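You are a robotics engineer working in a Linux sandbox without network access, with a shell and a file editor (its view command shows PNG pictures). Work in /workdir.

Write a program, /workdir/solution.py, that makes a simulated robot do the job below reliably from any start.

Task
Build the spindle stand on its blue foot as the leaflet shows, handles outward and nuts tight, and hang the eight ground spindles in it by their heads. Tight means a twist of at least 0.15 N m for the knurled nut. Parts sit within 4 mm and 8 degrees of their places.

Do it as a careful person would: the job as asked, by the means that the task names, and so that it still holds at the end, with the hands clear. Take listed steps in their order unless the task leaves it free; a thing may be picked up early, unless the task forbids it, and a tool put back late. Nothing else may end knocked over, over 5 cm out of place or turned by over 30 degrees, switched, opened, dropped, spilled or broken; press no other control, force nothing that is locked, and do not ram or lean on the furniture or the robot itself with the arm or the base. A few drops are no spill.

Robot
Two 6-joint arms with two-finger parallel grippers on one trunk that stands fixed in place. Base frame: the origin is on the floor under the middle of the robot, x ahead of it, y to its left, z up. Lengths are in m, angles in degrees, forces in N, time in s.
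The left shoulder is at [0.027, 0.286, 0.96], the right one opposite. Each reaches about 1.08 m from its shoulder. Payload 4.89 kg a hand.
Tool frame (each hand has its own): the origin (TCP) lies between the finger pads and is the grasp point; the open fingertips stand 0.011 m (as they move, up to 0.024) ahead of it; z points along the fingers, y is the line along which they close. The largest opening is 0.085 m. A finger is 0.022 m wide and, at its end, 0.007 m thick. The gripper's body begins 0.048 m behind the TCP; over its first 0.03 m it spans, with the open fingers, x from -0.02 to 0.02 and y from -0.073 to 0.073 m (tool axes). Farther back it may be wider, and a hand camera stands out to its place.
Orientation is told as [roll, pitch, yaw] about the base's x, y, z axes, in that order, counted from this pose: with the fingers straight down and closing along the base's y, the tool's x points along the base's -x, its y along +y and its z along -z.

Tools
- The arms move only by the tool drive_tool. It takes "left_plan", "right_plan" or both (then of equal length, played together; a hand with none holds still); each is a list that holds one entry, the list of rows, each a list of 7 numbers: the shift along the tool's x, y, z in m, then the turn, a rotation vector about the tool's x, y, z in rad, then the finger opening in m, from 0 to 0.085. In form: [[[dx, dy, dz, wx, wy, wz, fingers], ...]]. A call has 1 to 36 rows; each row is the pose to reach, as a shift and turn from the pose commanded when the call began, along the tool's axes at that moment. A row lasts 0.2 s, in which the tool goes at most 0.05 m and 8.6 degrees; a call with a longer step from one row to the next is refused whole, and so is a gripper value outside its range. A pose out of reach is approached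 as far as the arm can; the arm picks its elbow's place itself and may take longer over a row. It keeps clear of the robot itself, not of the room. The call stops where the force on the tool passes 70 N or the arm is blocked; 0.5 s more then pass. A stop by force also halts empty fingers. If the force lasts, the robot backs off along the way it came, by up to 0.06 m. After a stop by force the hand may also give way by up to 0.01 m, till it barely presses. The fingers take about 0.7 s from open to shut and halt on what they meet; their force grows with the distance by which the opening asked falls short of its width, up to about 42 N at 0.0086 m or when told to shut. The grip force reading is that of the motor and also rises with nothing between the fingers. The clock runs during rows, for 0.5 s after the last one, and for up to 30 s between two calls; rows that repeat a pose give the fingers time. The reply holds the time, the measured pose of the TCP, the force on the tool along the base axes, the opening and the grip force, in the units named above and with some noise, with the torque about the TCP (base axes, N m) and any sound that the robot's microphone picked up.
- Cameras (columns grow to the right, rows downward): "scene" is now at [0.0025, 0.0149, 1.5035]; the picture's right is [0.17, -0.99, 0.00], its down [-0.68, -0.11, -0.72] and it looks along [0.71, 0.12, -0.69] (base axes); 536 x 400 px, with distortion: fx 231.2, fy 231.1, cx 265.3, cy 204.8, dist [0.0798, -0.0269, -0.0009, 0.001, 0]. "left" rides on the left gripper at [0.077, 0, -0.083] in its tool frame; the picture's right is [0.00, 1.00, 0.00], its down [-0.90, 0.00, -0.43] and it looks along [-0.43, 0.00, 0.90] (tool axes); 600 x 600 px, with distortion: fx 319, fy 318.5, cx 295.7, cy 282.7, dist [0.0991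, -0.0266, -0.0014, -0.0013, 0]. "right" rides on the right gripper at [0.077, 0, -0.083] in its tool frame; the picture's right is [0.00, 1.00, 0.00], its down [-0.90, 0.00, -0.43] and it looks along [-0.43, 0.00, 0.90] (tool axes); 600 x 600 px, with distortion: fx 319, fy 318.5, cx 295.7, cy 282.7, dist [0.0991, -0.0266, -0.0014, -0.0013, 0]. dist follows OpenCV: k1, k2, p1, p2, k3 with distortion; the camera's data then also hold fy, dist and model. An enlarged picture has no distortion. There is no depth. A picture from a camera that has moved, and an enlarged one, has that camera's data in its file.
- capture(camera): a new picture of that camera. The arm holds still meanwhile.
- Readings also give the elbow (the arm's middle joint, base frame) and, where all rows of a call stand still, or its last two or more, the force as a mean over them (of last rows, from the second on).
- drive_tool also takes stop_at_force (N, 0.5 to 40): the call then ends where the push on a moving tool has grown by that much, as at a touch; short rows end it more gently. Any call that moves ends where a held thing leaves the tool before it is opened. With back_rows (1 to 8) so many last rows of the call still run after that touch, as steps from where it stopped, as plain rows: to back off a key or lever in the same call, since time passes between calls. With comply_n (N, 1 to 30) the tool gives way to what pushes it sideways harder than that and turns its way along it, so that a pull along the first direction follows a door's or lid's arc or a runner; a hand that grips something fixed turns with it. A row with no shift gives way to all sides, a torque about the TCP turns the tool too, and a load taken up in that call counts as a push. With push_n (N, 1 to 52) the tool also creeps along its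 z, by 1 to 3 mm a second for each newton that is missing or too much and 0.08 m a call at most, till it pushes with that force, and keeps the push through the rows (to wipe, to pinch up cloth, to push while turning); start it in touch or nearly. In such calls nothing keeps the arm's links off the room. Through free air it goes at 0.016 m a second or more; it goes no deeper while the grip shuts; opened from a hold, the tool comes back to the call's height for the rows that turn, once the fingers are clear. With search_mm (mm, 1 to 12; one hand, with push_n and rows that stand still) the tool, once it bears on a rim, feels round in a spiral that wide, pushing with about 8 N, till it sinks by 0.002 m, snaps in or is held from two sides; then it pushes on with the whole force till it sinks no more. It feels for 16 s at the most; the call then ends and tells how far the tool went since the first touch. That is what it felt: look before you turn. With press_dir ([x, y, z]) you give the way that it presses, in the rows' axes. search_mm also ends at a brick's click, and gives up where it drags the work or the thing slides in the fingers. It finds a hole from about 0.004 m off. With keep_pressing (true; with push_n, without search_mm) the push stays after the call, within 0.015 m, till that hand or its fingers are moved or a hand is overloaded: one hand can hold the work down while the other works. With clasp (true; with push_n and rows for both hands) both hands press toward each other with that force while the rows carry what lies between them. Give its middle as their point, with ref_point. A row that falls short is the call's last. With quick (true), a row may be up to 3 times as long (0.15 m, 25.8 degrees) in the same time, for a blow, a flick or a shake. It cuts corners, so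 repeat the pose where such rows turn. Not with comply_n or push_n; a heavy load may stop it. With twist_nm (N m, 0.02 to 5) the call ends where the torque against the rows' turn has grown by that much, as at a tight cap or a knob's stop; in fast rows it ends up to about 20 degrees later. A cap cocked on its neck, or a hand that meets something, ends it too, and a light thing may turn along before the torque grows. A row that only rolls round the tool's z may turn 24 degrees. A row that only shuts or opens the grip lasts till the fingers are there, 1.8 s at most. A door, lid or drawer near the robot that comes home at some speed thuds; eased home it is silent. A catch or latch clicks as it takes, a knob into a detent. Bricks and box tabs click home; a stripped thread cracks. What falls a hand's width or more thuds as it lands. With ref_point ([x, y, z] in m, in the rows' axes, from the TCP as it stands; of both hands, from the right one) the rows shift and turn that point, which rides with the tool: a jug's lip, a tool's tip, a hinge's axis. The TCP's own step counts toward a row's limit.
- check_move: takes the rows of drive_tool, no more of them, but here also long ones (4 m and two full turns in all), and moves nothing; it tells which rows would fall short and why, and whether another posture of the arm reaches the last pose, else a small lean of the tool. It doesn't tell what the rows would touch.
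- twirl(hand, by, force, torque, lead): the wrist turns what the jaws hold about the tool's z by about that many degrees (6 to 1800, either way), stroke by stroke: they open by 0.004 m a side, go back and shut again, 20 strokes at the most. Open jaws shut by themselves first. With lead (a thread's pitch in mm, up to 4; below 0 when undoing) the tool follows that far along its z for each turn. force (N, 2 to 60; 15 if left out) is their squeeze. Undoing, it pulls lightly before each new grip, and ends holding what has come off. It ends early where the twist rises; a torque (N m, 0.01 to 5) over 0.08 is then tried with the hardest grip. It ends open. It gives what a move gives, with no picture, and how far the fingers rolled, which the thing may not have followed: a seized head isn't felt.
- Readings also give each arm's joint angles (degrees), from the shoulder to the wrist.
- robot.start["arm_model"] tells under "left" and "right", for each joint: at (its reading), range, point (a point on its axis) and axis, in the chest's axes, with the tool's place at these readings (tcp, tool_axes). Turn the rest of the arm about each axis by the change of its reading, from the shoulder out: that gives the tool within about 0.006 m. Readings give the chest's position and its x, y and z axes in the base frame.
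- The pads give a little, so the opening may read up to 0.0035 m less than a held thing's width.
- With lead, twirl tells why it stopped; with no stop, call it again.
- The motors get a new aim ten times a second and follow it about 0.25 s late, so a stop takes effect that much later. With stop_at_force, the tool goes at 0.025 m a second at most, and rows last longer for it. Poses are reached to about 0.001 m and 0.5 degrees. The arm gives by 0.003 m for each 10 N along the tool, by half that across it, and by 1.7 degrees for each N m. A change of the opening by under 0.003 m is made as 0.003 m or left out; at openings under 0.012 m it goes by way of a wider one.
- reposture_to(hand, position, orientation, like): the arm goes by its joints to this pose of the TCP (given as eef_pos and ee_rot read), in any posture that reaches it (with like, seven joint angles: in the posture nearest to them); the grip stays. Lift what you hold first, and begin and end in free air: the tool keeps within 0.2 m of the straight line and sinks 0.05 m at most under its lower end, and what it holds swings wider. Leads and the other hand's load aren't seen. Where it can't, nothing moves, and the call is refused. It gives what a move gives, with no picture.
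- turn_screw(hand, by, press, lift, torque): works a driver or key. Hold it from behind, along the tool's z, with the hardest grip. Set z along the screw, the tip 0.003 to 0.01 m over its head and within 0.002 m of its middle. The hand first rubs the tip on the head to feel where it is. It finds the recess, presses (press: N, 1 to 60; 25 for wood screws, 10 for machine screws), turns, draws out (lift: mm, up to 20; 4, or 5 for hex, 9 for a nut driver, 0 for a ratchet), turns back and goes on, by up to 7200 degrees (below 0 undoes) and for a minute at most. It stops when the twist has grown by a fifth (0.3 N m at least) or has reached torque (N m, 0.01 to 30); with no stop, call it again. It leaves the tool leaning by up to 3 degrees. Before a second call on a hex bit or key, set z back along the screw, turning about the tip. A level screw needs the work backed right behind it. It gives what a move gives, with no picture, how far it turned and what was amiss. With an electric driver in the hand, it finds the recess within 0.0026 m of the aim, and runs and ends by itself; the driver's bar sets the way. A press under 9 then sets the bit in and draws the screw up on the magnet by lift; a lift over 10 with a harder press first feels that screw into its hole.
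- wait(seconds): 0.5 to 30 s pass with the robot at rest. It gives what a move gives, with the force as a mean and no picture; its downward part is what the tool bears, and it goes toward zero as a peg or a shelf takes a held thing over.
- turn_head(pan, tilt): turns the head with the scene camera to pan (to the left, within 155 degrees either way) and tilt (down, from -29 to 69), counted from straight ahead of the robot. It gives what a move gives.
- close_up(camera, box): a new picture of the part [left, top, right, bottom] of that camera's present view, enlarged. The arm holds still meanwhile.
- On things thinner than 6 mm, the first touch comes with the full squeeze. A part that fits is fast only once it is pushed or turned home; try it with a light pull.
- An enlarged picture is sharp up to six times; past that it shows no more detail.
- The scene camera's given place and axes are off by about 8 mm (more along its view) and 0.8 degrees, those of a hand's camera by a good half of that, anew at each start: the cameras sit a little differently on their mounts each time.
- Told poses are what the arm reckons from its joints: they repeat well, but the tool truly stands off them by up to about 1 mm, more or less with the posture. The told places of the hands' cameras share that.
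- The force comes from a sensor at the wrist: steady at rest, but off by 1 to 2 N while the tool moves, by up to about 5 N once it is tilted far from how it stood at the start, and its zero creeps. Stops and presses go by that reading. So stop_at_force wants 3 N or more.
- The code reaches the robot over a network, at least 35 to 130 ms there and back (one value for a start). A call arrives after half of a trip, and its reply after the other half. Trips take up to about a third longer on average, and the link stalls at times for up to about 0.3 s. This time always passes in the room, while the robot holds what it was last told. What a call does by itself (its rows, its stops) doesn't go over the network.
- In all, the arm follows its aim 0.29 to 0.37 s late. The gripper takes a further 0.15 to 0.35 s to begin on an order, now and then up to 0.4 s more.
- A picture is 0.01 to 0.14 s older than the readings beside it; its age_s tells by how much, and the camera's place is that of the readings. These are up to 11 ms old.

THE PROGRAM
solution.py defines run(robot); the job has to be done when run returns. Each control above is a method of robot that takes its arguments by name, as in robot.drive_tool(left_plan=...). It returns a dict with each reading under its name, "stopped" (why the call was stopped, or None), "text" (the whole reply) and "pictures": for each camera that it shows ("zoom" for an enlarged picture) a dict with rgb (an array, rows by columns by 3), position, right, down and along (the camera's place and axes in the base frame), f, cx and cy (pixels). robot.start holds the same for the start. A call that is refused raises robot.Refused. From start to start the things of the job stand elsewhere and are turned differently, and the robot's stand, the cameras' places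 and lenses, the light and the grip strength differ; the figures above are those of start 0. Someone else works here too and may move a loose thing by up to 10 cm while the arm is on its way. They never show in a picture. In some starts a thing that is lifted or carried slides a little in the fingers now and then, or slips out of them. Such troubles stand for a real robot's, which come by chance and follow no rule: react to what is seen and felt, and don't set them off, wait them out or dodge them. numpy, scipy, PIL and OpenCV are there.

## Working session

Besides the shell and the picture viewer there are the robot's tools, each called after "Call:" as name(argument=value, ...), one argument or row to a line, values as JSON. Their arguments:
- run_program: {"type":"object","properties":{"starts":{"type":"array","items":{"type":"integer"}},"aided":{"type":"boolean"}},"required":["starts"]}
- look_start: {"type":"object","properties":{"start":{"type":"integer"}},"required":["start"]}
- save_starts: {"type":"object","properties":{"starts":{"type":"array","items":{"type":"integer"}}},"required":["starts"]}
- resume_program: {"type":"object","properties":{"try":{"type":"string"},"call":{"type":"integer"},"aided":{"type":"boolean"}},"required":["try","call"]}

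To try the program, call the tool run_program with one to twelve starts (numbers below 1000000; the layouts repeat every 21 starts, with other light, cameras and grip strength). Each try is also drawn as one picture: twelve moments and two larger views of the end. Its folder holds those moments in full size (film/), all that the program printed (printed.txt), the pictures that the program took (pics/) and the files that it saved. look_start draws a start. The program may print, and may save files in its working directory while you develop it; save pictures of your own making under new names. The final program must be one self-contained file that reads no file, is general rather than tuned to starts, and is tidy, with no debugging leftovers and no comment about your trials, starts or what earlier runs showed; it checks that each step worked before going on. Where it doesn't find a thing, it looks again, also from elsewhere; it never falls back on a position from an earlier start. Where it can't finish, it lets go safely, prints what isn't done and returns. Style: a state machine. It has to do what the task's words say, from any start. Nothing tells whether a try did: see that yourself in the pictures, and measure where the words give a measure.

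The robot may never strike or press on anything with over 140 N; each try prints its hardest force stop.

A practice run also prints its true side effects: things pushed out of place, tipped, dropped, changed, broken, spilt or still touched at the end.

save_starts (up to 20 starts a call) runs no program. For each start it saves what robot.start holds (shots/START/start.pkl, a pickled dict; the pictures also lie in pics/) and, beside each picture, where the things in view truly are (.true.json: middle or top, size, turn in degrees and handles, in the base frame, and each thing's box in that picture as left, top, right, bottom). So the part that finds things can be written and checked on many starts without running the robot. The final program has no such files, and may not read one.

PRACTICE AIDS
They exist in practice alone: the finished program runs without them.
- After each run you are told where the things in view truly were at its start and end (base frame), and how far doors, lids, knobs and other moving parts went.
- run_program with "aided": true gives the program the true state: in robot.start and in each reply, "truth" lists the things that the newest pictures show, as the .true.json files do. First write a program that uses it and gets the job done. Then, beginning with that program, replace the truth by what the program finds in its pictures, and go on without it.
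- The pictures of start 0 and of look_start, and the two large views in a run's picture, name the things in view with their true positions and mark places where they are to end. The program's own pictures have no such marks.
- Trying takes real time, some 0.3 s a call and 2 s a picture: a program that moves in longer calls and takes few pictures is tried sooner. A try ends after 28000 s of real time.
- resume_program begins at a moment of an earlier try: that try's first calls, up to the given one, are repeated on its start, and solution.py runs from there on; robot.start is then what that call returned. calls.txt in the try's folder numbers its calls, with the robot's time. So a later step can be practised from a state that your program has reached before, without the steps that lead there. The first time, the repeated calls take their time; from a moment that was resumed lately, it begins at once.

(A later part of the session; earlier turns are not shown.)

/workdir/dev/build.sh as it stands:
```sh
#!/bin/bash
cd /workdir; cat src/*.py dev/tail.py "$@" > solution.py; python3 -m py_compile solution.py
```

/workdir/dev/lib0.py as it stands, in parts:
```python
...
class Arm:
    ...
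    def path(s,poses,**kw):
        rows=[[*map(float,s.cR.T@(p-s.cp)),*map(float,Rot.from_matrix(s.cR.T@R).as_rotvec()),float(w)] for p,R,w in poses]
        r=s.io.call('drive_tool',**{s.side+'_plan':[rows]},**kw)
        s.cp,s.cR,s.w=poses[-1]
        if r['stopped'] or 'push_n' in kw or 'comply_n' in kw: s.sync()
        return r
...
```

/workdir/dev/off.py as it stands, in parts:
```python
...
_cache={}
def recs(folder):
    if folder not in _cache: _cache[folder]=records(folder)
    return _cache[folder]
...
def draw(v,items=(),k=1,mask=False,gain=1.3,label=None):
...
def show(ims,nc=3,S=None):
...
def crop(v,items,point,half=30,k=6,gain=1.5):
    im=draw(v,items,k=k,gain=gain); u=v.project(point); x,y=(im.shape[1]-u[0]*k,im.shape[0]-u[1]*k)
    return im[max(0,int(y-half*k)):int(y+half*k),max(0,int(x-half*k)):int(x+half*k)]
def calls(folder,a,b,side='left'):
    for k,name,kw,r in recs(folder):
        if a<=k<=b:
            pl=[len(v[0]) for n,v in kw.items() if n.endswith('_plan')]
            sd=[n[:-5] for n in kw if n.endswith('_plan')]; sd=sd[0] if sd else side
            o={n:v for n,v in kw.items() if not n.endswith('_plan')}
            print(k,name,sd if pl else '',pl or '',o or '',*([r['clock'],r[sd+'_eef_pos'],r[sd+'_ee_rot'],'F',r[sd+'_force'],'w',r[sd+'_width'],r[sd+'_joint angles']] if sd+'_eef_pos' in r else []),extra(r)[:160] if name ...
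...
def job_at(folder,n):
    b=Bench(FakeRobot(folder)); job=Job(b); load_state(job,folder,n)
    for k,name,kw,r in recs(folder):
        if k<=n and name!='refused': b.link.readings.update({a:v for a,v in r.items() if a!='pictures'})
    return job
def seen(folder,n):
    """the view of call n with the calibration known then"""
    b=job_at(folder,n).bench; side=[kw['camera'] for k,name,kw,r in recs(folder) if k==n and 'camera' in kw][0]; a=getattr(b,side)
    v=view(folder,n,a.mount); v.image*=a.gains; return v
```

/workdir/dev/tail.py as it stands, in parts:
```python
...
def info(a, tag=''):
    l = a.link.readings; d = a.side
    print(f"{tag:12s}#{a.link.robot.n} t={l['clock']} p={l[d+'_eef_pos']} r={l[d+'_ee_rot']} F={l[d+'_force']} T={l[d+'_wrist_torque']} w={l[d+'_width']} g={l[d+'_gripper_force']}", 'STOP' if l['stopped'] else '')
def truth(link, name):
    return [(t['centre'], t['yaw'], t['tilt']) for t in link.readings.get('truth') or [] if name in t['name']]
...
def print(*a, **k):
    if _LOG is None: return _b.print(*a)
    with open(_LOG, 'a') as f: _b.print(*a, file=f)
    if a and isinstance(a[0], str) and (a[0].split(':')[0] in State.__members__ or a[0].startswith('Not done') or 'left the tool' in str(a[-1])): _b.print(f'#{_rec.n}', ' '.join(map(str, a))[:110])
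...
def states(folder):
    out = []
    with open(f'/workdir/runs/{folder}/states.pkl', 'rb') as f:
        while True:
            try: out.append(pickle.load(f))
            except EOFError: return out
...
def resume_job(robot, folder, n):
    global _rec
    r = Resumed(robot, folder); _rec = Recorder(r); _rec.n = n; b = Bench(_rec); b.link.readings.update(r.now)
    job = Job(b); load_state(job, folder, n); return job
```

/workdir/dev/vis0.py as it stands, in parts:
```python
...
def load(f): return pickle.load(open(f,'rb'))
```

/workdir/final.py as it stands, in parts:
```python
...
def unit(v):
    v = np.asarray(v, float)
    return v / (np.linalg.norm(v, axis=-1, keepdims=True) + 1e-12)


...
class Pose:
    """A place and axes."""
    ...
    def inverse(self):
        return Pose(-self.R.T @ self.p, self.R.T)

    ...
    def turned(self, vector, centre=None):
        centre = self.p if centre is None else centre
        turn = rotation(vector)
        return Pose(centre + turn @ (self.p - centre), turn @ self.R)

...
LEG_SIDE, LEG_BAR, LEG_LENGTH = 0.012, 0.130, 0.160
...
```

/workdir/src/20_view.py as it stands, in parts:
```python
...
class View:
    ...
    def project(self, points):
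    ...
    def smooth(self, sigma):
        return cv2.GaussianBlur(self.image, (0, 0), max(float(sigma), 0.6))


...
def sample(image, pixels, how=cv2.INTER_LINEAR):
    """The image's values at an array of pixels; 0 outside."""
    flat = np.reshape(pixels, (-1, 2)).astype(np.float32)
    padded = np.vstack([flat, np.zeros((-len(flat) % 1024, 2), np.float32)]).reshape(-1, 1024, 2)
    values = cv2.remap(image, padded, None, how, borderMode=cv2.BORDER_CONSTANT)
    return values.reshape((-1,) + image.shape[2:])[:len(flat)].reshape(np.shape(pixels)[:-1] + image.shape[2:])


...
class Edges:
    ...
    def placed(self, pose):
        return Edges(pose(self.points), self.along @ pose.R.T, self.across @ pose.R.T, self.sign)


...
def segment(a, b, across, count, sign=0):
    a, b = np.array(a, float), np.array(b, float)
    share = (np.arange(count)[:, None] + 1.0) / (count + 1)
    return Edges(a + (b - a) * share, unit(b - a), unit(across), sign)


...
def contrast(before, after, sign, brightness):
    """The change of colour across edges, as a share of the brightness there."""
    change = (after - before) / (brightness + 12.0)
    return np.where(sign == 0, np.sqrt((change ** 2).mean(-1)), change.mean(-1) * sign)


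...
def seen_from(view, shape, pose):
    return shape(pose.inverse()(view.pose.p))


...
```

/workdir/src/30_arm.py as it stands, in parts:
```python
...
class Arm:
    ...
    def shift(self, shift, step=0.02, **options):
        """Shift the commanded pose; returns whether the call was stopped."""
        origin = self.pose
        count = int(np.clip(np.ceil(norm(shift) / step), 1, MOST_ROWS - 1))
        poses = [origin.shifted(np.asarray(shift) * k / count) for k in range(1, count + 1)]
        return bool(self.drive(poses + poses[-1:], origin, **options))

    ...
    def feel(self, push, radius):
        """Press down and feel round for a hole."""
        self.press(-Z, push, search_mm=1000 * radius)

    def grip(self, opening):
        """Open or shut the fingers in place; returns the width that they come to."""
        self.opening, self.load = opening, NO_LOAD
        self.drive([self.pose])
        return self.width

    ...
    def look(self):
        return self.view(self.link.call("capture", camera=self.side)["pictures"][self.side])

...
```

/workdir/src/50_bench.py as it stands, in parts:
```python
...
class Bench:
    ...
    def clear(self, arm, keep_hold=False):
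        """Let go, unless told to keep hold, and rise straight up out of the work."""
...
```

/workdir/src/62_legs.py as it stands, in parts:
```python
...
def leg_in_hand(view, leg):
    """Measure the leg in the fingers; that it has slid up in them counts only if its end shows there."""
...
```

```bash
cd /workdir && python3 - <<'EOF'
exec(open('dev/off.py').read())
f='044_start328'; calls(f,159,169); calls(f,181,189)
g='044_start334'; calls(g,314,333); calls(g,344,355)
ims=[]
for F,ks in ((f,(161,163,179,181)),(g,(316,318,324,342,344,347))):
    for k in ks: ims.append(draw(seen(F,k),label=f'{F[-3:]} {k}'))
show(ims,5,380)
EOF
```

```text
159 check_move left [18]  every row is in reach
160 drive_tool left [18]  259.3 [0.7037, 0.1562, 0.942] [0.4, -39.9, -0.3] F [-0.6, -1.7, -0.2] w 0.012 [14.5, 25.8, 0.0, 109.3, 174.1, 99.5, 11.0] 
161 capture   {'camera': 'left'} 
162 drive_tool left [5]  261.1 [0.7054, 0.1576, 0.8963] [0.8, -39.3, -0.6] F [-0.5, -1.2, 0.1] w 0.012 [14.4, 30.6, 0.0, 110.2, 179.2, 99.5, 10.8] 
163 capture   {'camera': 'left'} 
164 drive_tool left [4]  262.7 [0.7057, 0.1572, 0.8744] [0.5, -39.9, -0.8] F [-0.6, -1.6, -0.2] w 0.012 [14.2, 33.3, 0.0, 111.0, 183.2, 99.0, 10.4] 
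165 drive_tool left [2]  263.8 [0.7058, 0.1572, 0.8744] [0.5, -39.9, -0.7] F [-0.6, -1.6, -0.3] w 0.012 [14.2, 33.3, 0.0, 111.0, 183.2, 99.0, 10.4] 
166 drive_tool left [2]  264.9 [0.7049, 0.1573, 0.8743] [0.5, -39.9, -0.8] F [-0.5, -1.1, -0.2] w 0.012 [14.3, 33.2, 0.0, 111.1, 183.3, 99.1, 10.5] 
167 drive_tool left [6] {'stop_at_force': 5} 266.6 [0.705, 0.1568, 0.8631] [0.4, -39.9, -0.8] F [-0.3, -1.6, -0.8] w 0.012 [14.3, 34.6, 0.0, 111.2, 184.7, 99.0, 10.4] stopped in row 6 (left hand): the force on the tool changed by as much as was asked; the commanded pose now lies on the row's line, as far along as the tool got
168 drive_tool left [8] {'stop_at_force': 10} 267.9 [0.7055, 0.1565, 0.8621] [0.5, -40.0, -0.7] F [0.6, -1.6, -0.5] w 0.012 [14.3, 34.8, 0.0, 111.1, 185.1, 99.1, 10.5] stopped in row 4 (left hand): the force on the tool changed by as much as was asked; the commanded pose now lies on the row's line, as far along as the tool got
169 drive_tool left [7] {'stop_at_force': 20} 274.2 [0.7053, 0.1571, 1.0026] [0.5, -39.8, -0.8] F [-0.7, -1.3, -0.9] w 0.012 [14.3, 20.2, 0.0, 106.3, 165.5, 99.1, 10.5] 
181 capture   {'camera': 'left'} 
182 drive_tool left [4]  302.8 [0.7061, 0.1571, 0.8751] [-0.1, -39.3, -0.4] F [-0.7, -1.2, -0.5] w 0.012 [14.1, 33.0, 0.0, 110.7, 182.3, 98.5, 10.6] 
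183 drive_tool left [2]  303.9 [0.706, 0.157, 0.8753] [-0.1, -39.3, -0.4] F [-0.7, -1.2, -0.5] w 0.012 [14.1, 33.0, 0.0, 110.8, 182.3, 98.5, 10.6] 
184 drive_tool left [2]  304.9 [0.7061, 0.1581, 0.8751] [-0.1, -39.3, -0.4] F [-0.5, -1.6, -0.2] w 0.012 [14.0, 33.0, 0.0, 110.9, 182.4, 98.5, 10.6] 
185 drive_tool left [2]  306.0 [0.7061, 0.1581, 0.8751] [-0.1, -39.3, -0.4] F [-0.6, -1.6, -0.4] w 0.012 [14.0, 33.0, 0.0, 110.9, 182.4, 98.5, 10.6] 
186 drive_tool left [6] {'stop_at_force': 5} 307.9 [0.706, 0.1575, 0.8609] [-0.1, -39.5, -0.3] F [0.8, -1.7, 2.0] w 0.012 [14.0, 34.7, 0.0, 111.0, 184.4, 98.5, 10.6] 
187 drive_tool left [8] {'stop_at_force': 10} 309.1 [0.7062, 0.1574, 0.8597] [-0.1, -39.6, -0.3] F [-0.8, -1.3, -0.2] w 0.012 [14.1, 35.0, 0.0, 111.1, 184.8, 98.7, 10.7] stopped in row 3 (left hand): the force on the tool changed by as much as was asked; the commanded pose now lies on the row's line, as far along as the tool got
188 drive_tool left [2] {'push_n': 20, 'press_dir': [0.6374239897486899, 0.0013447986189168747, 0.7705120692173074], 'search_mm': 1.0} 315.6 [0.7089, 0.157, 0.8421] [0.1, -38.1, -0.2] F [-0.2, -1.2, 1.6] w 0.012 [14.0, 36.8, 0.0, 110.1, 184.2, 98.5, 10.9] the left tool went since the first touch: [0.003, -0.0002, -0.018] | stopped in row 2 (left hand): it sank and bears again, or is held from two sides; the comma
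189 drive_tool left [1]  317.0 [0.7089, 0.157, 0.8421] [0.1, -38.1, -0.2] F [-0.5, -1.1, 0.3] w 0.0348 [14.0, 36.8, 0.0, 110.1, 184.1, 98.5, 10.9] 
314 check_move left [21]  every row is in reach
315 drive_tool left [21]  555.0 [0.6705, 0.296, 0.9466] [0.3, -64.9, -0.4] F [1.2, 0.9, -2.2] w 0.012 [-1.5, 30.1, 0.0, 130.1, 225.1, 88.6, -0.8] 
316 capture   {'camera': 'left'} 
317 drive_tool left [5]  556.8 [0.6706, 0.2948, 0.8953] [0.4, -64.8, 0.0] F [0.9, 0.9, -1.3] w 0.012 [-1.0, 38.7, 0.0, 129.4, 232.9, 89.5, -0.4] 
318 capture   {'camera': 'left'} 
319 drive_tool left [4]  558.3 [0.6702, 0.2948, 0.8756] [-0.6, -65.4, 0.4] F [1.3, 1.2, 1.6] w 0.012 [-1.4, 42.5, 0.0, 128.9, 236.8, 88.6, -0.4] 
320 drive_tool left [2]  559.4 [0.6702, 0.2948, 0.8756] [-0.5, -65.4, 0.4] F [1.4, 0.9, 1.8] w 0.012 [-1.4, 42.5, 0.0, 128.9, 236.8, 88.6, -0.4] 
321 drive_tool left [2]  560.4 [0.6696, 0.2946, 0.8756] [-0.4, -65.4, 0.3] F [1.7, 1.5, 1.5] w 0.012 [-1.3, 42.5, 0.0, 129.0, 237.0, 88.7, -0.4] 
322 drive_tool left [2]  561.4 [0.6696, 0.2946, 0.8756] [-0.4, -65.4, 0.3] F [1.6, 1.4, 1.7] w 0.012 [-1.3, 42.5, 0.0, 129.1, 237.0, 88.7, -0.4] 
323 drive_tool left [6] {'stop_at_force': 5} 562.4 [0.6694, 0.2949, 0.8757] [-0.9, -65.2, 0.7] F [0.5, 1.1, 0.4] w 0.012 [-1.5, 42.4, 0.0, 129.2, 236.8, 88.3, -0.4] stopped in row 2 (left hand): the force on the tool changed by as much as was asked; the commanded pose now lies on the row's line, as far along as the tool got
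324 close_up   {'camera': 'left', 'box': [247, 57, 347, 157]} 
325 drive_tool left [2]  563.6 [0.669, 0.295, 0.8795] [-0.9, -65.3, 0.7] F [0.6, 0.8, -1.9] w 0.012 [-1.5, 41.7, 0.0, 129.3, 236.3, 88.3, -0.3] 
326 drive_tool left [3]  564.9 [0.6623, 0.2948, 0.879] [0.1, -64.7, -0.2] F [1.1, 1.3, -2.1] w 0.012 [-1.4, 41.2, 0.0, 130.4, 236.3, 88.6, -0.7] 
327 drive_tool left [2]  565.9 [0.6634, 0.295, 0.8786] [0.1, -64.7, -0.2] F [1.1, 1.4, -1.8] w 0.012 [-1.4, 41.3, 0.0, 130.2, 236.1, 88.6, -0.7] 
328 drive_tool left [2]  566.9 [0.6626, 0.2938, 0.8786] [0.1, -64.7, -0.2] F [1.4, 1.2, -2.1] w 0.012 [-1.2, 41.3, 0.0, 130.3, 236.2, 88.8, -0.6] 
329 drive_tool left [2]  568.0 [0.6632, 0.2949, 0.8783] [0.1, -64.7, -0.2] F [1.1, 0.9, -1.7] w 0.012 [-1.4, 41.3, 0.0, 130.2, 236.2, 88.6, -0.7] 
330 drive_tool left [6] {'stop_at_force': 5} 569.5 [0.6633, 0.2948, 0.8692] [0.0, -64.7, -0.1] F [1.5, 0.9, -1.5] w 0.012 [-1.4, 43.0, 0.0, 129.9, 237.6, 88.7, -0.6] stopped in row 5 (left hand): the force on the tool changed by as much as was asked; the commanded pose now lies on the row's line, as far along as the tool got
331 drive_tool left [9] {'stop_at_force': 10} 570.8 [0.6629, 0.2949, 0.8685] [-0.1, -65.0, 0.1] F [1.6, 1.7, -1.5] w 0.012 [-1.3, 43.3, 0.0, 129.8, 238.1, 88.8, -0.5] stopped in row 4 (left hand): the force on the tool changed by as much as was asked; the commanded pose now lies on the row's line, as far along as the tool got
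332 drive_tool left [6] {'stop_at_force': 20} 576.3 [0.6637, 0.2948, 0.9881] [-0.1, -64.8, 0.1] F [1.0, 1.5, -2.3] w 0.012 [-1.3, 22.8, 0.0, 130.8, 218.4, 88.8, -0.5] 
333 check_move left [18]  every row is in reach
344 capture   {'camera': 'left'} 
345 drive_tool left [4]  598.1 [0.6703, 0.2948, 0.8756] [-0.1, -65.0, 0.6] F [1.1, 1.8, -0.2] w 0.012 [-1.0, 42.3, 0.0, 128.8, 236.2, 89.6, -0.2] 
346 drive_tool left [6] {'stop_at_force': 5} 599.2 [0.6704, 0.2949, 0.8756] [-0.2, -65.0, 0.7] F [0.5, 1.4, -0.1] w 0.012 [-1.0, 42.2, 0.0, 128.8, 236.0, 89.5, -0.1] stopped in row 3 (left hand): the force on the tool changed by as much as was asked; the commanded pose now lies on the row's line, as far along as the tool got
347 close_up   {'camera': 'left', 'box': [246, 56, 346, 156]} 
348 drive_tool left [2]  600.4 [0.6704, 0.2947, 0.8795] [-0.2, -65.0, 0.7] F [0.9, 1.3, -2.2] w 0.012 [-1.0, 41.5, 0.0, 129.0, 235.5, 89.5, -0.1] 
349 drive_tool left [3]  601.6 [0.6628, 0.2949, 0.8785] [-0.2, -65.0, 0.2] F [1.2, 1.7, -1.4] w 0.012 [-1.3, 41.5, 0.0, 130.2, 236.7, 88.8, -0.5] 
350 drive_tool left [2]  602.6 [0.662, 0.2946, 0.8783] [-0.2, -65.0, 0.2] F [1.4, 1.8, -1.5] w 0.012 [-1.3, 41.5, 0.0, 130.3, 236.8, 88.8, -0.5] 
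351 drive_tool left [2]  603.7 [0.662, 0.2946, 0.8783] [-0.2, -65.0, 0.2] F [1.2, 1.5, -1.5] w 0.012 [-1.3, 41.5, 0.0, 130.3, 236.8, 88.8, -0.5] 
352 drive_tool left [2]  604.7 [0.6629, 0.295, 0.8782] [-0.2, -65.0, 0.2] F [0.8, 1.6, -2.0] w 0.012 [-1.3, 41.6, 0.0, 130.2, 236.7, 88.8, -0.5] 
353 drive_tool left [6] {'stop_at_force': 5} 606.3 [0.6628, 0.295, 0.8686] [-0.3, -65.0, 0.3] F [1.2, 1.3, -0.9] w 0.012 [-1.3, 43.3, 0.0, 129.8, 238.2, 88.8, -0.4] stopped in row 5 (left hand): the force on the tool changed by as much as was asked; the commanded pose now lies on the row's line, as far along as the tool got
354 drive_tool left [9] {'stop_at_force': 10} 607.5 [0.6628, 0.295, 0.8685] [-0.3, -65.2, 0.4] F [2.3, 1.1, -1.1] w 0.012 [-1.3, 43.4, 0.0, 129.8, 238.4, 88.8, -0.4] stopped in row 3 (left hand): the force on the tool changed by as much as was asked; the commanded pose now lies on the row's line, as far along as the tool got
355 drive_tool left [6] {'stop_at_force': 20} 613.0 [0.6636, 0.2948, 0.9879] [-0.4, -64.6, 0.5] F [0.6, 1.6, -2.3] w 0.012 [-1.3, 22.7, 0.0, 130.8, 218.1, 88.8, -0.4] 
```

View /workdir/pics/m.png

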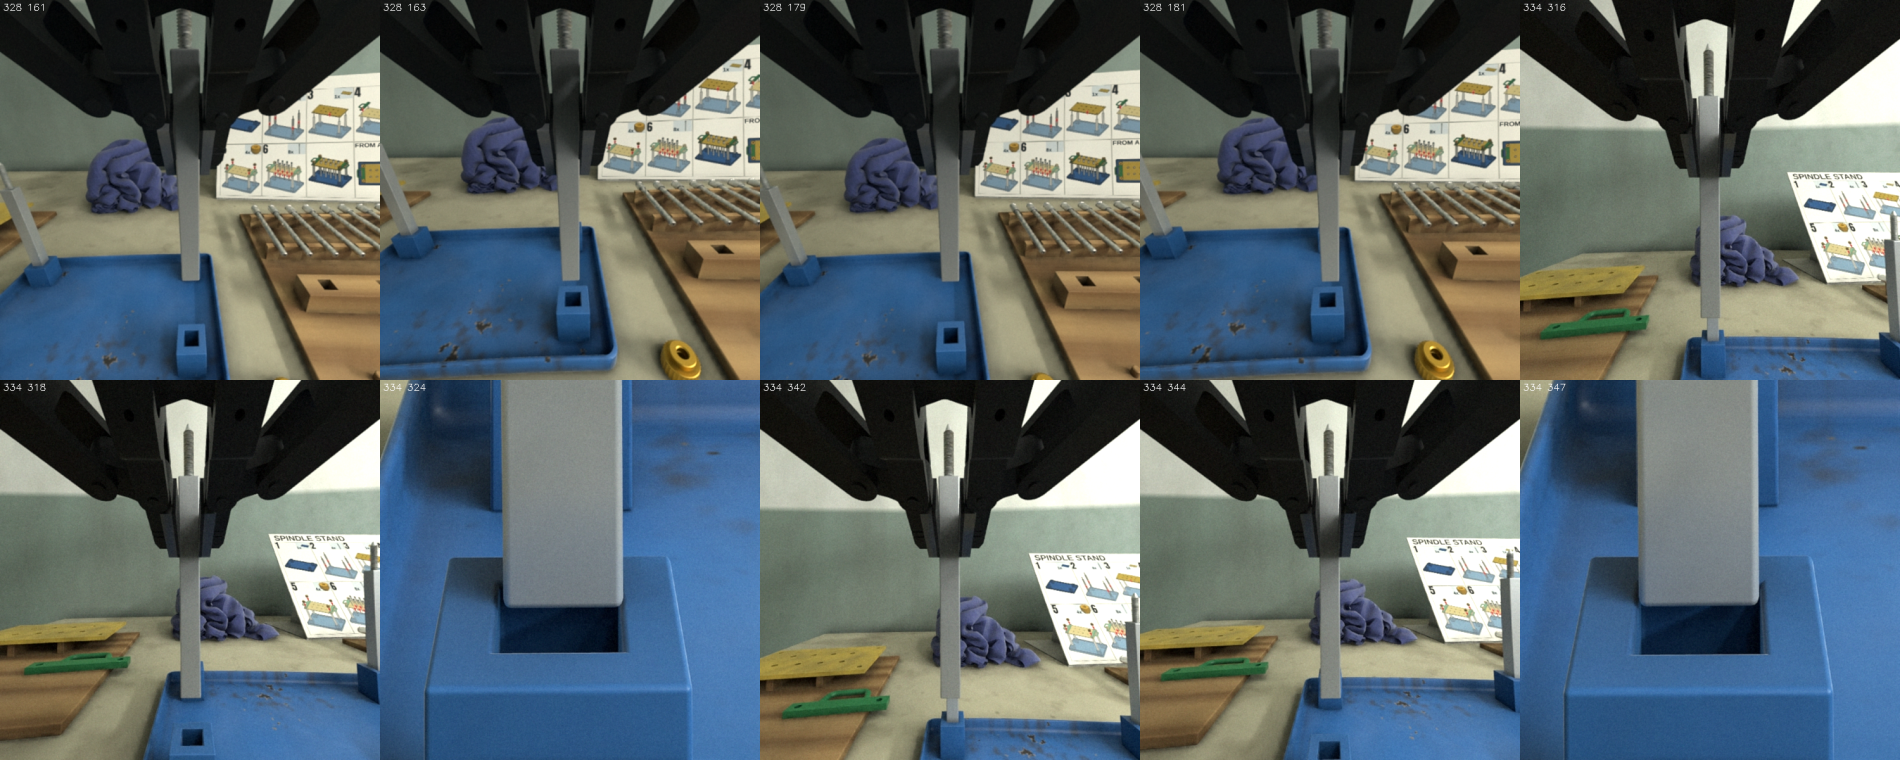

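```bash
cd /workdir && sed -n '/^def seat_leg/,$p' src/62_legs.py; cat > /tmp/t1.py <<'EOF'
exec(open('dev/off.py').read())
def hover_cases(f):
    R=recs(f); out=[]
    for n,d in states(f):
        if d['job']['state'][1]=='SEAT_LEG':
            nxt=[k for k,_ in states(f) if k>n][0]
            caps=[k for k,name,kw,r in R if n<k<=nxt and name=='capture']
            if len(caps)>=2:
                job=job_at(f,n); held=job.held
                for k in caps[:2]:
                    v=seen(f,k); held=v.tool.inverse()@leg_in_hand(v,v.tool@held)
                out.append((f,caps[1],v,v.tool@held))
    return out
import pickle
note=lambda *a:None
C=[]
for f in sorted(glob.glob('runs/044_start*'))+sorted(glob.glob('runs/039_start*')):
    f=os.path.basename(f); C+=[(f,k,leg.p,leg.R) for f,k,v,leg in hover_cases(f)]; _cache.clear()
pickle.dump(C,open('/tmp/hover.pkl','wb')); print(len(C))
EOF
time python3 /tmp/t1.py
```

```text
def seat_leg(bench, held, corner):
    """Put the leg in the hand into a socket."""
    arm = bench.left
    socket = bench.stand @ Pose(CORNERS[corner])

    def hand_over(height):
        """The hand's pose that puts the leg upright, square with the socket and this high over it."""
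        poses = [socket @ Pose(height * Z, about(Z, turn)) @ held.inverse() for turn in (0, 90, 180, 270)]
        return max(poses, key=lambda pose: pose.R[0, 2])

    def depth():
        return (socket.p - (arm.pose @ held).p)[2]

    bench.go(arm, hand_over(0.07))
    held = carry_leg(arm, held)
    arm.move(hand_over(0.025), step=0.02)
    check_hold(arm, LEG_SIDE, "leg")
    view = arm.look()
    socket, share = follow([view], socket_shape, socket, 0.005, 0, leeway(0.002, 0.002))
    note("hover", (socket.p - bench.stand(CORNERS[corner])) * 1e3, share)
    if share < 0.5:
        raise Setback("the socket is no longer where it was")
    held = arm.pose.inverse() @ leg_in_hand(view, arm.pose @ held)
    for attempt in range(8):
        arm.settle(hand_over(0.003), held.p, within=0.0003)
        arm.shift(-0.015 * Z, step=0.003, stop_at_force=5)
        note("down", ((arm.pose @ held).p - socket.p) * 1e3, arm.force)
        if depth() > 0.006:
            break
        check_hold(arm, LEG_SIDE, "leg")
        view = arm.look_at([socket(0.014 * d) for d in (X, -X, Y, -Y)] + [socket(0.02 * Z)], 6)
        socket = refine([view], socket_shape, socket, leeway(0.0005, 0.0005))
        leg = arm.pose @ held
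        end = scan([view], leg_end, Pose(at_height(leg.p, socket.p[2]), leg.R), 0.009, step=0.0005)
        end = refine([view], leg_end, end, leeway(0.001, 0.001), (0.0008, 0.0005))
        note("touch", (end.p - socket.p) * 1e3, agreement([view], socket_shape, socket), agreement([view], leg_end, end))
        if attempt and norm(level(end.p - leg.p)) > 0.0025:
            # So large a change after the first touch means that the leg has swung in the fingers.
            pads = arm.pose(0.008 * Z)
            end = Pose(end.p, rotation(swing(leg.p - pads, end.p - pads)) @ end.R)
        held = arm.pose.inverse() @ end
        if attempt >= 3 and norm(end.p - socket.p) < 0.001:
            arm.feel(6, 0.001)
            if depth() > 0.003:
                break
        arm.shift(0.004 * Z)
    else:
        raise Setback("the leg would not enter its socket")
    arm.shift(-(SOCKET_DEPTH + 0.005 - depth()) * Z, step=0.004, stop_at_force=10)
    if depth() < 0.01:
        raise Setback("the leg sticks in its socket")
    if depth() < SOCKET_DEPTH - 0.004:
        arm.feel(20, 0.001)
    note("home", ((arm.pose @ held).p - socket.p) * 1e3, arm.force)
    arm.grip(0.035)
    arm.shift(-0.06 * arm.pose.R[:, 2])
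    place = socket @ Pose(-SOCKET_DEPTH * Z)
    leg, share = follow([arm.look()], leg_shape, place, 0, 0, leeway(0.0005, 0.0005, 0.003, 0.5, 0.5))
    note("seated", (leg.p - place.p) * 1e3, leg.tilt, share)
    if share < 0.5 or norm(leg.p - place.p) > 0.003:
        raise Setback("the leg does not stand in its socket")
99
real	0m20.943s
user	0m19.862s
sys	0m0.571s
```

```bash
cd /workdir && cat > /tmp/t2.py <<'EOF'
exec(open('dev/off.py').read())
C=pickle.load(open('/tmp/hover.pkl','rb'))
def shoulder(eye):
    face = max((X, -X, Y, -Y), key=lambda out: out @ eye)
    run = 0.005 * np.cross(Z, face)
    return segment(0.0057 * face + LEG_BAR * Z - run, 0.0057 * face + LEG_BAR * Z + run, Z, 12)
def leaning(view, leg):
    view = copy(view); view.clear = np.ones_like(view.clear)
    axis = unit(np.cross(Z, leg.p - view.pose.p))
    img = view.smooth(0.8)
    res=[]
    for a in np.arange(-7,7.01,0.1):
        pose = leg.turned(np.radians(a) * axis)
        e = seen_from(view, shoulder, pose).placed(pose)
        p, q = (sample(img, view.project(e.points + k * 0.0007 * e.across)) for k in (-1, 1))
        res.append(np.clip(contrast(p, q, 0, p.mean()), 0, 0.5).mean())
    res=np.array(res); return np.arange(-7,7.01,0.1)[res.argmax()], res.max(), res
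ims=[]; last=None
for f,k,p,R in C:
    if f!=last: _cache.clear(); last=f
    v=seen(f,k); leg=Pose(p,R); a,s,res=leaning(v,leg)
    el=np.degrees(np.arcsin(unit(leg(LEG_BAR*Z)-v.pose.p)[2]))
    print(f,k,'lean %.1f score %.2f elev %.0f tilt %.1f'%(a,s,el,leg.tilt))
    if abs(a)>1.2 or len(ims)<6:
        c=crop(v,[(shoulder,leg)],leg(LEG_BAR*Z),40,4).copy(); cv2.putText(c,f'{f[-3:]} {k} {a:.1f}',(4,16),0,0.6,(255,255,0),2); ims.append(c)
show(ims[:36],9,210)
EOF
python3 /tmp/t2.py | awk '{printf "%s %s %s %s %s | ", substr($1,10), $2, $4, $6, $8; if (NR%4==0) print ""}'
```

```text
327 87 6.3 0.06 16 | 327 108 4.4 0.05 16 | 327 129 -4.7 0.06 16 | 327 148 -7.0 0.24 16 | 
328 88 -7.0 0.00 21 | 328 118 -7.0 0.00 21 | 328 140 -7.0 0.00 21 | 328 163 -0.3 0.36 10 | 
328 181 -2.7 0.37 10 | 329 86 -1.4 0.42 18 | 329 106 -0.9 0.47 18 | 329 136 -5.0 0.43 17 | 
329 158 -5.0 0.43 18 | 330 86 -7.0 0.00 22 | 330 112 -7.0 0.00 20 | 330 139 -7.0 0.00 22 | 
330 168 -7.0 0.00 21 | 331 87 4.8 0.43 20 | 331 114 5.4 0.47 20 | 331 144 3.2 0.35 19 | 
331 169 3.6 0.37 19 | 332 85 1.0 0.46 18 | 332 116 -3.0 0.49 17 | 332 144 -2.1 0.44 17 | 
332 166 1.1 0.46 18 | 333 85 1.6 0.42 19 | 333 112 2.5 0.40 19 | 333 155 1.7 0.29 19 | 
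333 183 4.2 0.37 20 | 334 85 5.1 0.49 21 | 334 107 4.2 0.50 20 | 334 318 3.0 0.24 28 | 
334 344 3.0 0.24 28 | 334 508 2.6 0.26 28 | 334 547 4.3 0.47 21 | 335 86 4.3 0.45 20 | 
335 108 0.6 0.48 19 | 335 130 4.8 0.42 20 | 335 149 4.4 0.45 20 | 336 87 -5.1 0.08 15 | 
336 116 1.5 0.09 15 | 336 149 -2.7 0.10 15 | 336 169 1.5 0.09 15 | 337 87 -7.0 0.00 22 | 
337 112 -7.0 0.00 22 | 337 139 -7.0 0.00 21 | 337 168 -7.0 0.00 22 | 338 87 4.3 0.45 19 | 
338 116 4.1 0.50 19 | 338 145 2.5 0.35 18 | 338 172 4.7 0.40 19 | 127 92 1.7 0.50 19 | 
127 137 2.6 0.50 19 | 127 190 2.4 0.49 19 | 127 227 3.8 0.50 19 | 131 90 7.0 0.47 20 | 
131 112 6.8 0.50 20 | 131 137 6.5 0.46 20 | 131 161 6.7 0.46 19 | 132 96 -1.1 0.46 18 | 
132 122 -0.4 0.39 18 | 132 151 -1.1 0.35 18 | 132 178 -0.1 0.41 18 | 134 88 -7.0 0.00 20 | 
134 114 7.0 0.46 20 | 134 137 6.7 0.40 20 | 134 172 -7.0 0.00 21 | 136 88 6.1 0.49 20 | 
136 116 6.8 0.50 20 | 136 142 7.0 0.36 21 | 136 169 -7.0 0.00 21 | 137 86 -7.0 0.00 22 | 
137 115 -7.0 0.00 22 | 137 144 7.0 0.49 21 | 137 170 7.0 0.38 22 | 138 111 -6.3 0.38 16 | 
138 145 -6.1 0.43 17 | 138 187 -3.6 0.37 16 | 138 227 -1.7 0.45 17 | 139 87 2.3 0.44 19 | 
139 116 3.2 0.39 19 | 139 145 2.2 0.29 18 | 139 174 3.0 0.34 19 | 140 85 -6.3 0.41 17 | 
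140 111 -0.0 0.08 16 | 140 139 -5.9 0.45 17 | 140 158 -7.0 0.20 17 | 141 85 -0.1 0.48 18 | 
141 110 -1.9 0.49 17 | 141 132 -1.2 0.49 18 | 141 154 2.1 0.49 19 | 143 89 -6.9 0.49 8 | 
143 118 -1.1 0.04 16 | 143 147 -6.2 0.34 17 | 143 176 -7.0 0.40 16 | 144 86 5.9 0.48 20 | 
144 117 -6.7 0.46 3 | 144 148 7.0 0.30 21 | 144 174 5.1 0.44 20 | 
```

View /workdir/pics/m.png

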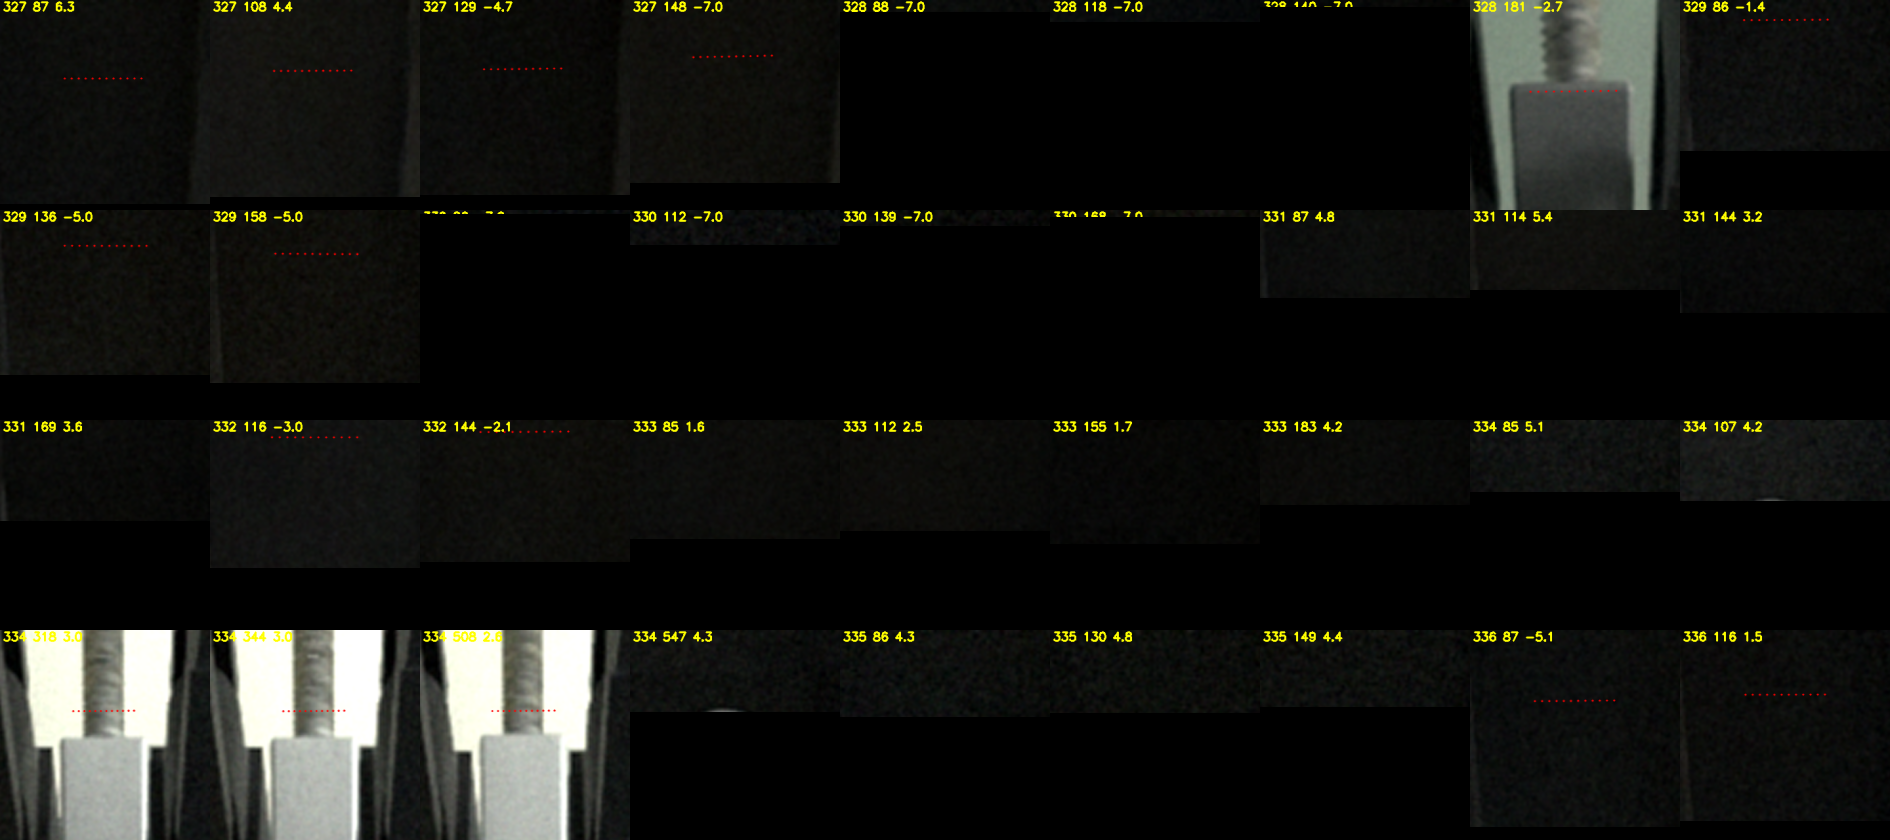

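```bash
cd /workdir && cat > dev/r.py <<'EOF'
def run(robot):
    job = resume_job(robot, '044_start334', 331); b = job.bench; arm = b.left; arm.opening = 0
    info(arm, 'before')
    for k in range(2):
        arm.feel(20, 0.001); info(arm, 'felt'); 
    arm.grip(0.035); arm.shift(-0.06 * arm.pose.R[:, 2]); arm.look()
    _b.print(open('log.txt').read(), truth(b.link, 'leg'), truth(b.link, 'foot'))
EOF
dev/build.sh dev/r.py
```

```text
(no output)
```

Call:
resume_program(
  try="044_start334",
  call=331,
  aided=true,
)

```text
start 334: the program ran to its end; ended at 598 s after 5 calls; force stops 0; side effects: none; picture: runs/045_start334/film.png
truly, at the start (base frame, m): stand foot middle [0.83, 0.175, 0.757], turned 9.0 degrees; hole plate middle [0.964, 0.551, 0.775], turned -86.0 degrees; lifting handle middle [0.803, 0.599, 0.754], turned -81.0 degrees; lifting handle middle [0.867, 0.447, 0.754], turned 5.0 degrees; stand leg middle [0.793, -0.048, 0.83], turned -90.0 degrees; stand leg middle [0.793, -0.108, 0.83], turned -90.0 degrees; stand leg middle [0.792, -0.168, 0.83], turned -90.0 degrees; stand leg middle [0.792, -0.228, 0.83], turned -90.0 degrees; ground spindle middle [0.913, -0.026, 0.772], turned -90.0 degrees; ground spindle middle [0.913, -0.058, 0.772], turned -90.0 degrees; ground spindle middle [0.913, -0.09, 0.772], turned -90.0 degrees; ground spindle middle [0.913, -0.122, 0.772], turned -90.0 degrees; ground spindle middle [0.912, -0.154, 0.772], turned -90.0 degrees; ground spindle middle [0.912, -0.186, 0.772], turned -90.0 degrees; ground spindle middle [0.912, -0.218, 0.772], turned -90.0 degrees; ground spindle middle [0.912, -0.25, 0.772], turned -90.0 degrees
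truly, at the end (base frame, m): stand foot middle [0.741, 0.2, 0.757], turned 90.0 degrees; hole plate middle [0.964, 0.551, 0.775], turned -86.0 degrees; lifting handle middle [0.803, 0.599, 0.754], turned -81.0 degrees; lifting handle middle [0.867, 0.447, 0.754], turned 5.0 degrees; stand leg middle [0.791, 0.295, 0.824], turned 0.0 degrees; stand leg middle [0.791, 0.105, 0.824], turned 0.0 degrees; stand leg middle [0.69, 0.295, 0.824], turned 90.0 degrees; stand leg middle [0.792, -0.228, 0.83], turned -90.0 degrees; ground spindle middle [0.913, -0.026, 0.772], turned -90.0 degrees; ground spindle middle [0.913, -0.058, 0.772], turned -90.0 degrees; ground spindle middle [0.913, -0.09, 0.772], turned -90.0 degrees; ground spindle middle [0.913, -0.122, 0.772], turned -90.0 degrees; ground spindle middle [0.912, -0.154, 0.772], turned -90.0 degrees; ground spindle middle [0.912, -0.186, 0.772], turned -90.0 degrees; ground spindle middle [0.912, -0.218, 0.772], turned -90.0 degrees; ground spindle middle [0.912, -0.25, 0.772], turned -90.0 degrees
before      #331 t=570.8 p=[0.6629, 0.295, 0.8685] r=[-0.1, -65.0, 0.1] F=[1.6, 1.7, -1.5] T=[-0.13, -0.38, -0.2] w=0.012 g=42.7 STOP
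   [332 drive_tool] the left tool went since the first touch: [0.0005, 0.0001, -0.0032]
felt        #332 t=588.6 p=[0.6635, 0.2948, 0.8652] r=[-0.5, -65.5, 0.3] F=[1.9, 2.3, 11.8] T=[-0.06, -0.55, -0.18] w=0.012 g=42.7 
   [333 drive_tool] the left tool went since the first touch: [0.0036, 0.0006, -0.019] | stopped in row 2 (left hand): it sank and bears again, or is held from two sides; the commanded pose is now the measured one
felt        #333 t=595.0 p=[0.6669, 0.2953, 0.846] r=[-1.4, -63.8, 1.2] F=[1.0, 1.4, -0.4] T=[-0.11, -0.24, -0.18] w=0.012 g=43.0 STOP
 [([0.791, 0.295, 0.824], 0.0, 0), ([0.791, 0.105, 0.824], 0.0, 0), ([0.69, 0.295, 0.824], 90.0, 0), ([0.792, -0.228, 0.83], -90.0, 0)] [([0.741, 0.2, 0.757], 90.0, 0)]
```

```bash
cd /workdir && grep -n "def seat_leg" -A70 src/62_legs.py && cat dev/ed.py && cat dev/r.py
```

```text
120:def seat_leg(bench, held, corner):
121-    """Put the leg in the hand into a socket."""
122-    arm = bench.left
123-    socket = bench.stand @ Pose(CORNERS[corner])
124-
125-    def hand_over(height):
126-        """The hand's pose that puts the leg upright, square with the socket and this high over it."""
127-        poses = [socket @ Pose(height * Z, about(Z, turn)) @ held.inverse() for turn in (0, 90, 180, 270)]
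128-        return max(poses, key=lambda pose: pose.R[0, 2])
129-
130-    def depth():
131-        return (socket.p - (arm.pose @ held).p)[2]
132-
133-    bench.go(arm, hand_over(0.07))
134-    held = carry_leg(arm, held)
135-    arm.move(hand_over(0.025), step=0.02)
136-    check_hold(arm, LEG_SIDE, "leg")
137-    view = arm.look()
138-    socket, share = follow([view], socket_shape, socket, 0.005, 0, leeway(0.002, 0.002))
139-    note("hover", (socket.p - bench.stand(CORNERS[corner])) * 1e3, share)
140-    if share < 0.5:
141-        raise Setback("the socket is no longer where it was")
142-    held = arm.pose.inverse() @ leg_in_hand(view, arm.pose @ held)
143-    for attempt in range(8):
144-        arm.settle(hand_over(0.003), held.p, within=0.0003)
145-        arm.shift(-0.015 * Z, step=0.003, stop_at_force=5)
146-        note("down", ((arm.pose @ held).p - socket.p) * 1e3, arm.force)
147-        if depth() > 0.006:
148-            break
149-        check_hold(arm, LEG_SIDE, "leg")
150-        view = arm.look_at([socket(0.014 * d) for d in (X, -X, Y, -Y)] + [socket(0.02 * Z)], 6)
151-        socket = refine([view], socket_shape, socket, leeway(0.0005, 0.0005))
152-        leg = arm.pose @ held
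153-        end = scan([view], leg_end, Pose(at_height(leg.p, socket.p[2]), leg.R), 0.009, step=0.0005)
154-        end = refine([view], leg_end, end, leeway(0.001, 0.001), (0.0008, 0.0005))
155-        note("touch", (end.p - socket.p) * 1e3, agreement([view], socket_shape, socket), agreement([view], leg_end, end))
156-        if attempt and norm(level(end.p - leg.p)) > 0.0025:
157-            # So large a change after the first touch means that the leg has swung in the fingers.
158-            pads = arm.pose(0.008 * Z)
159-            end = Pose(end.p, rotation(swing(leg.p - pads, end.p - pads)) @ end.R)
160-        held = arm.pose.inverse() @ end
161-        if attempt >= 3 and norm(end.p - socket.p) < 0.001:
162-            arm.feel(6, 0.001)
163-            if depth() > 0.003:
164-                break
165-        arm.shift(0.004 * Z)
166-    else:
167-        raise Setback("the leg would not enter its socket")
168-    arm.shift(-(SOCKET_DEPTH + 0.005 - depth()) * Z, step=0.004, stop_at_force=10)
169-    if depth() < 0.01:
170-        raise Setback("the leg sticks in its socket")
171-    if depth() < SOCKET_DEPTH - 0.004:
172-        arm.feel(20, 0.001)
173-    note("home", ((arm.pose @ held).p - socket.p) * 1e3, arm.force)
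174-    arm.grip(0.035)
175-    arm.shift(-0.06 * arm.pose.R[:, 2])
176-    place = socket @ Pose(-SOCKET_DEPTH * Z)
177-    leg, share = follow([arm.look()], leg_shape, place, 0, 0, leeway(0.0005, 0.0005, 0.003, 0.5, 0.5))
178-    note("seated", (leg.p - place.p) * 1e3, leg.tilt, share)
179-    if share < 0.5 or norm(leg.p - place.p) > 0.003:
180-        raise Setback("the leg does not stand in its socket")
def sub(f,a,b,n=1):
    f='/workdir/src/'+f if '/' not in f else f
    s=open(f).read(); assert s.count(a)>=1,(f,a); assert n!=1 or s.count(a)==1,(f,a,s.count(a)); open(f,'w').write(s.replace(a,b))
def cut(f,a,b,new):
    """replace from the start of a up to the start of b (None: the end)"""
    f='/workdir/src/'+f; s=open(f).read(); assert s.count(a)==1,(f,a,s.count(a)); i=s.index(a); j=len(s) if b is None else s.index(b,i+1)
    open(f,'w').write(s[:i]+new+s[j:])
def run(robot):
    job = resume_job(robot, '044_start334', 331); b = job.bench; arm = b.left; arm.opening = 0
    info(arm, 'before')
    for k in range(2):
        arm.feel(20, 0.001); info(arm, 'felt'); 
    arm.grip(0.035); arm.shift(-0.06 * arm.pose.R[:, 2]); arm.look()
    _b.print(open('log.txt').read(), truth(b.link, 'leg'), truth(b.link, 'foot'))
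```

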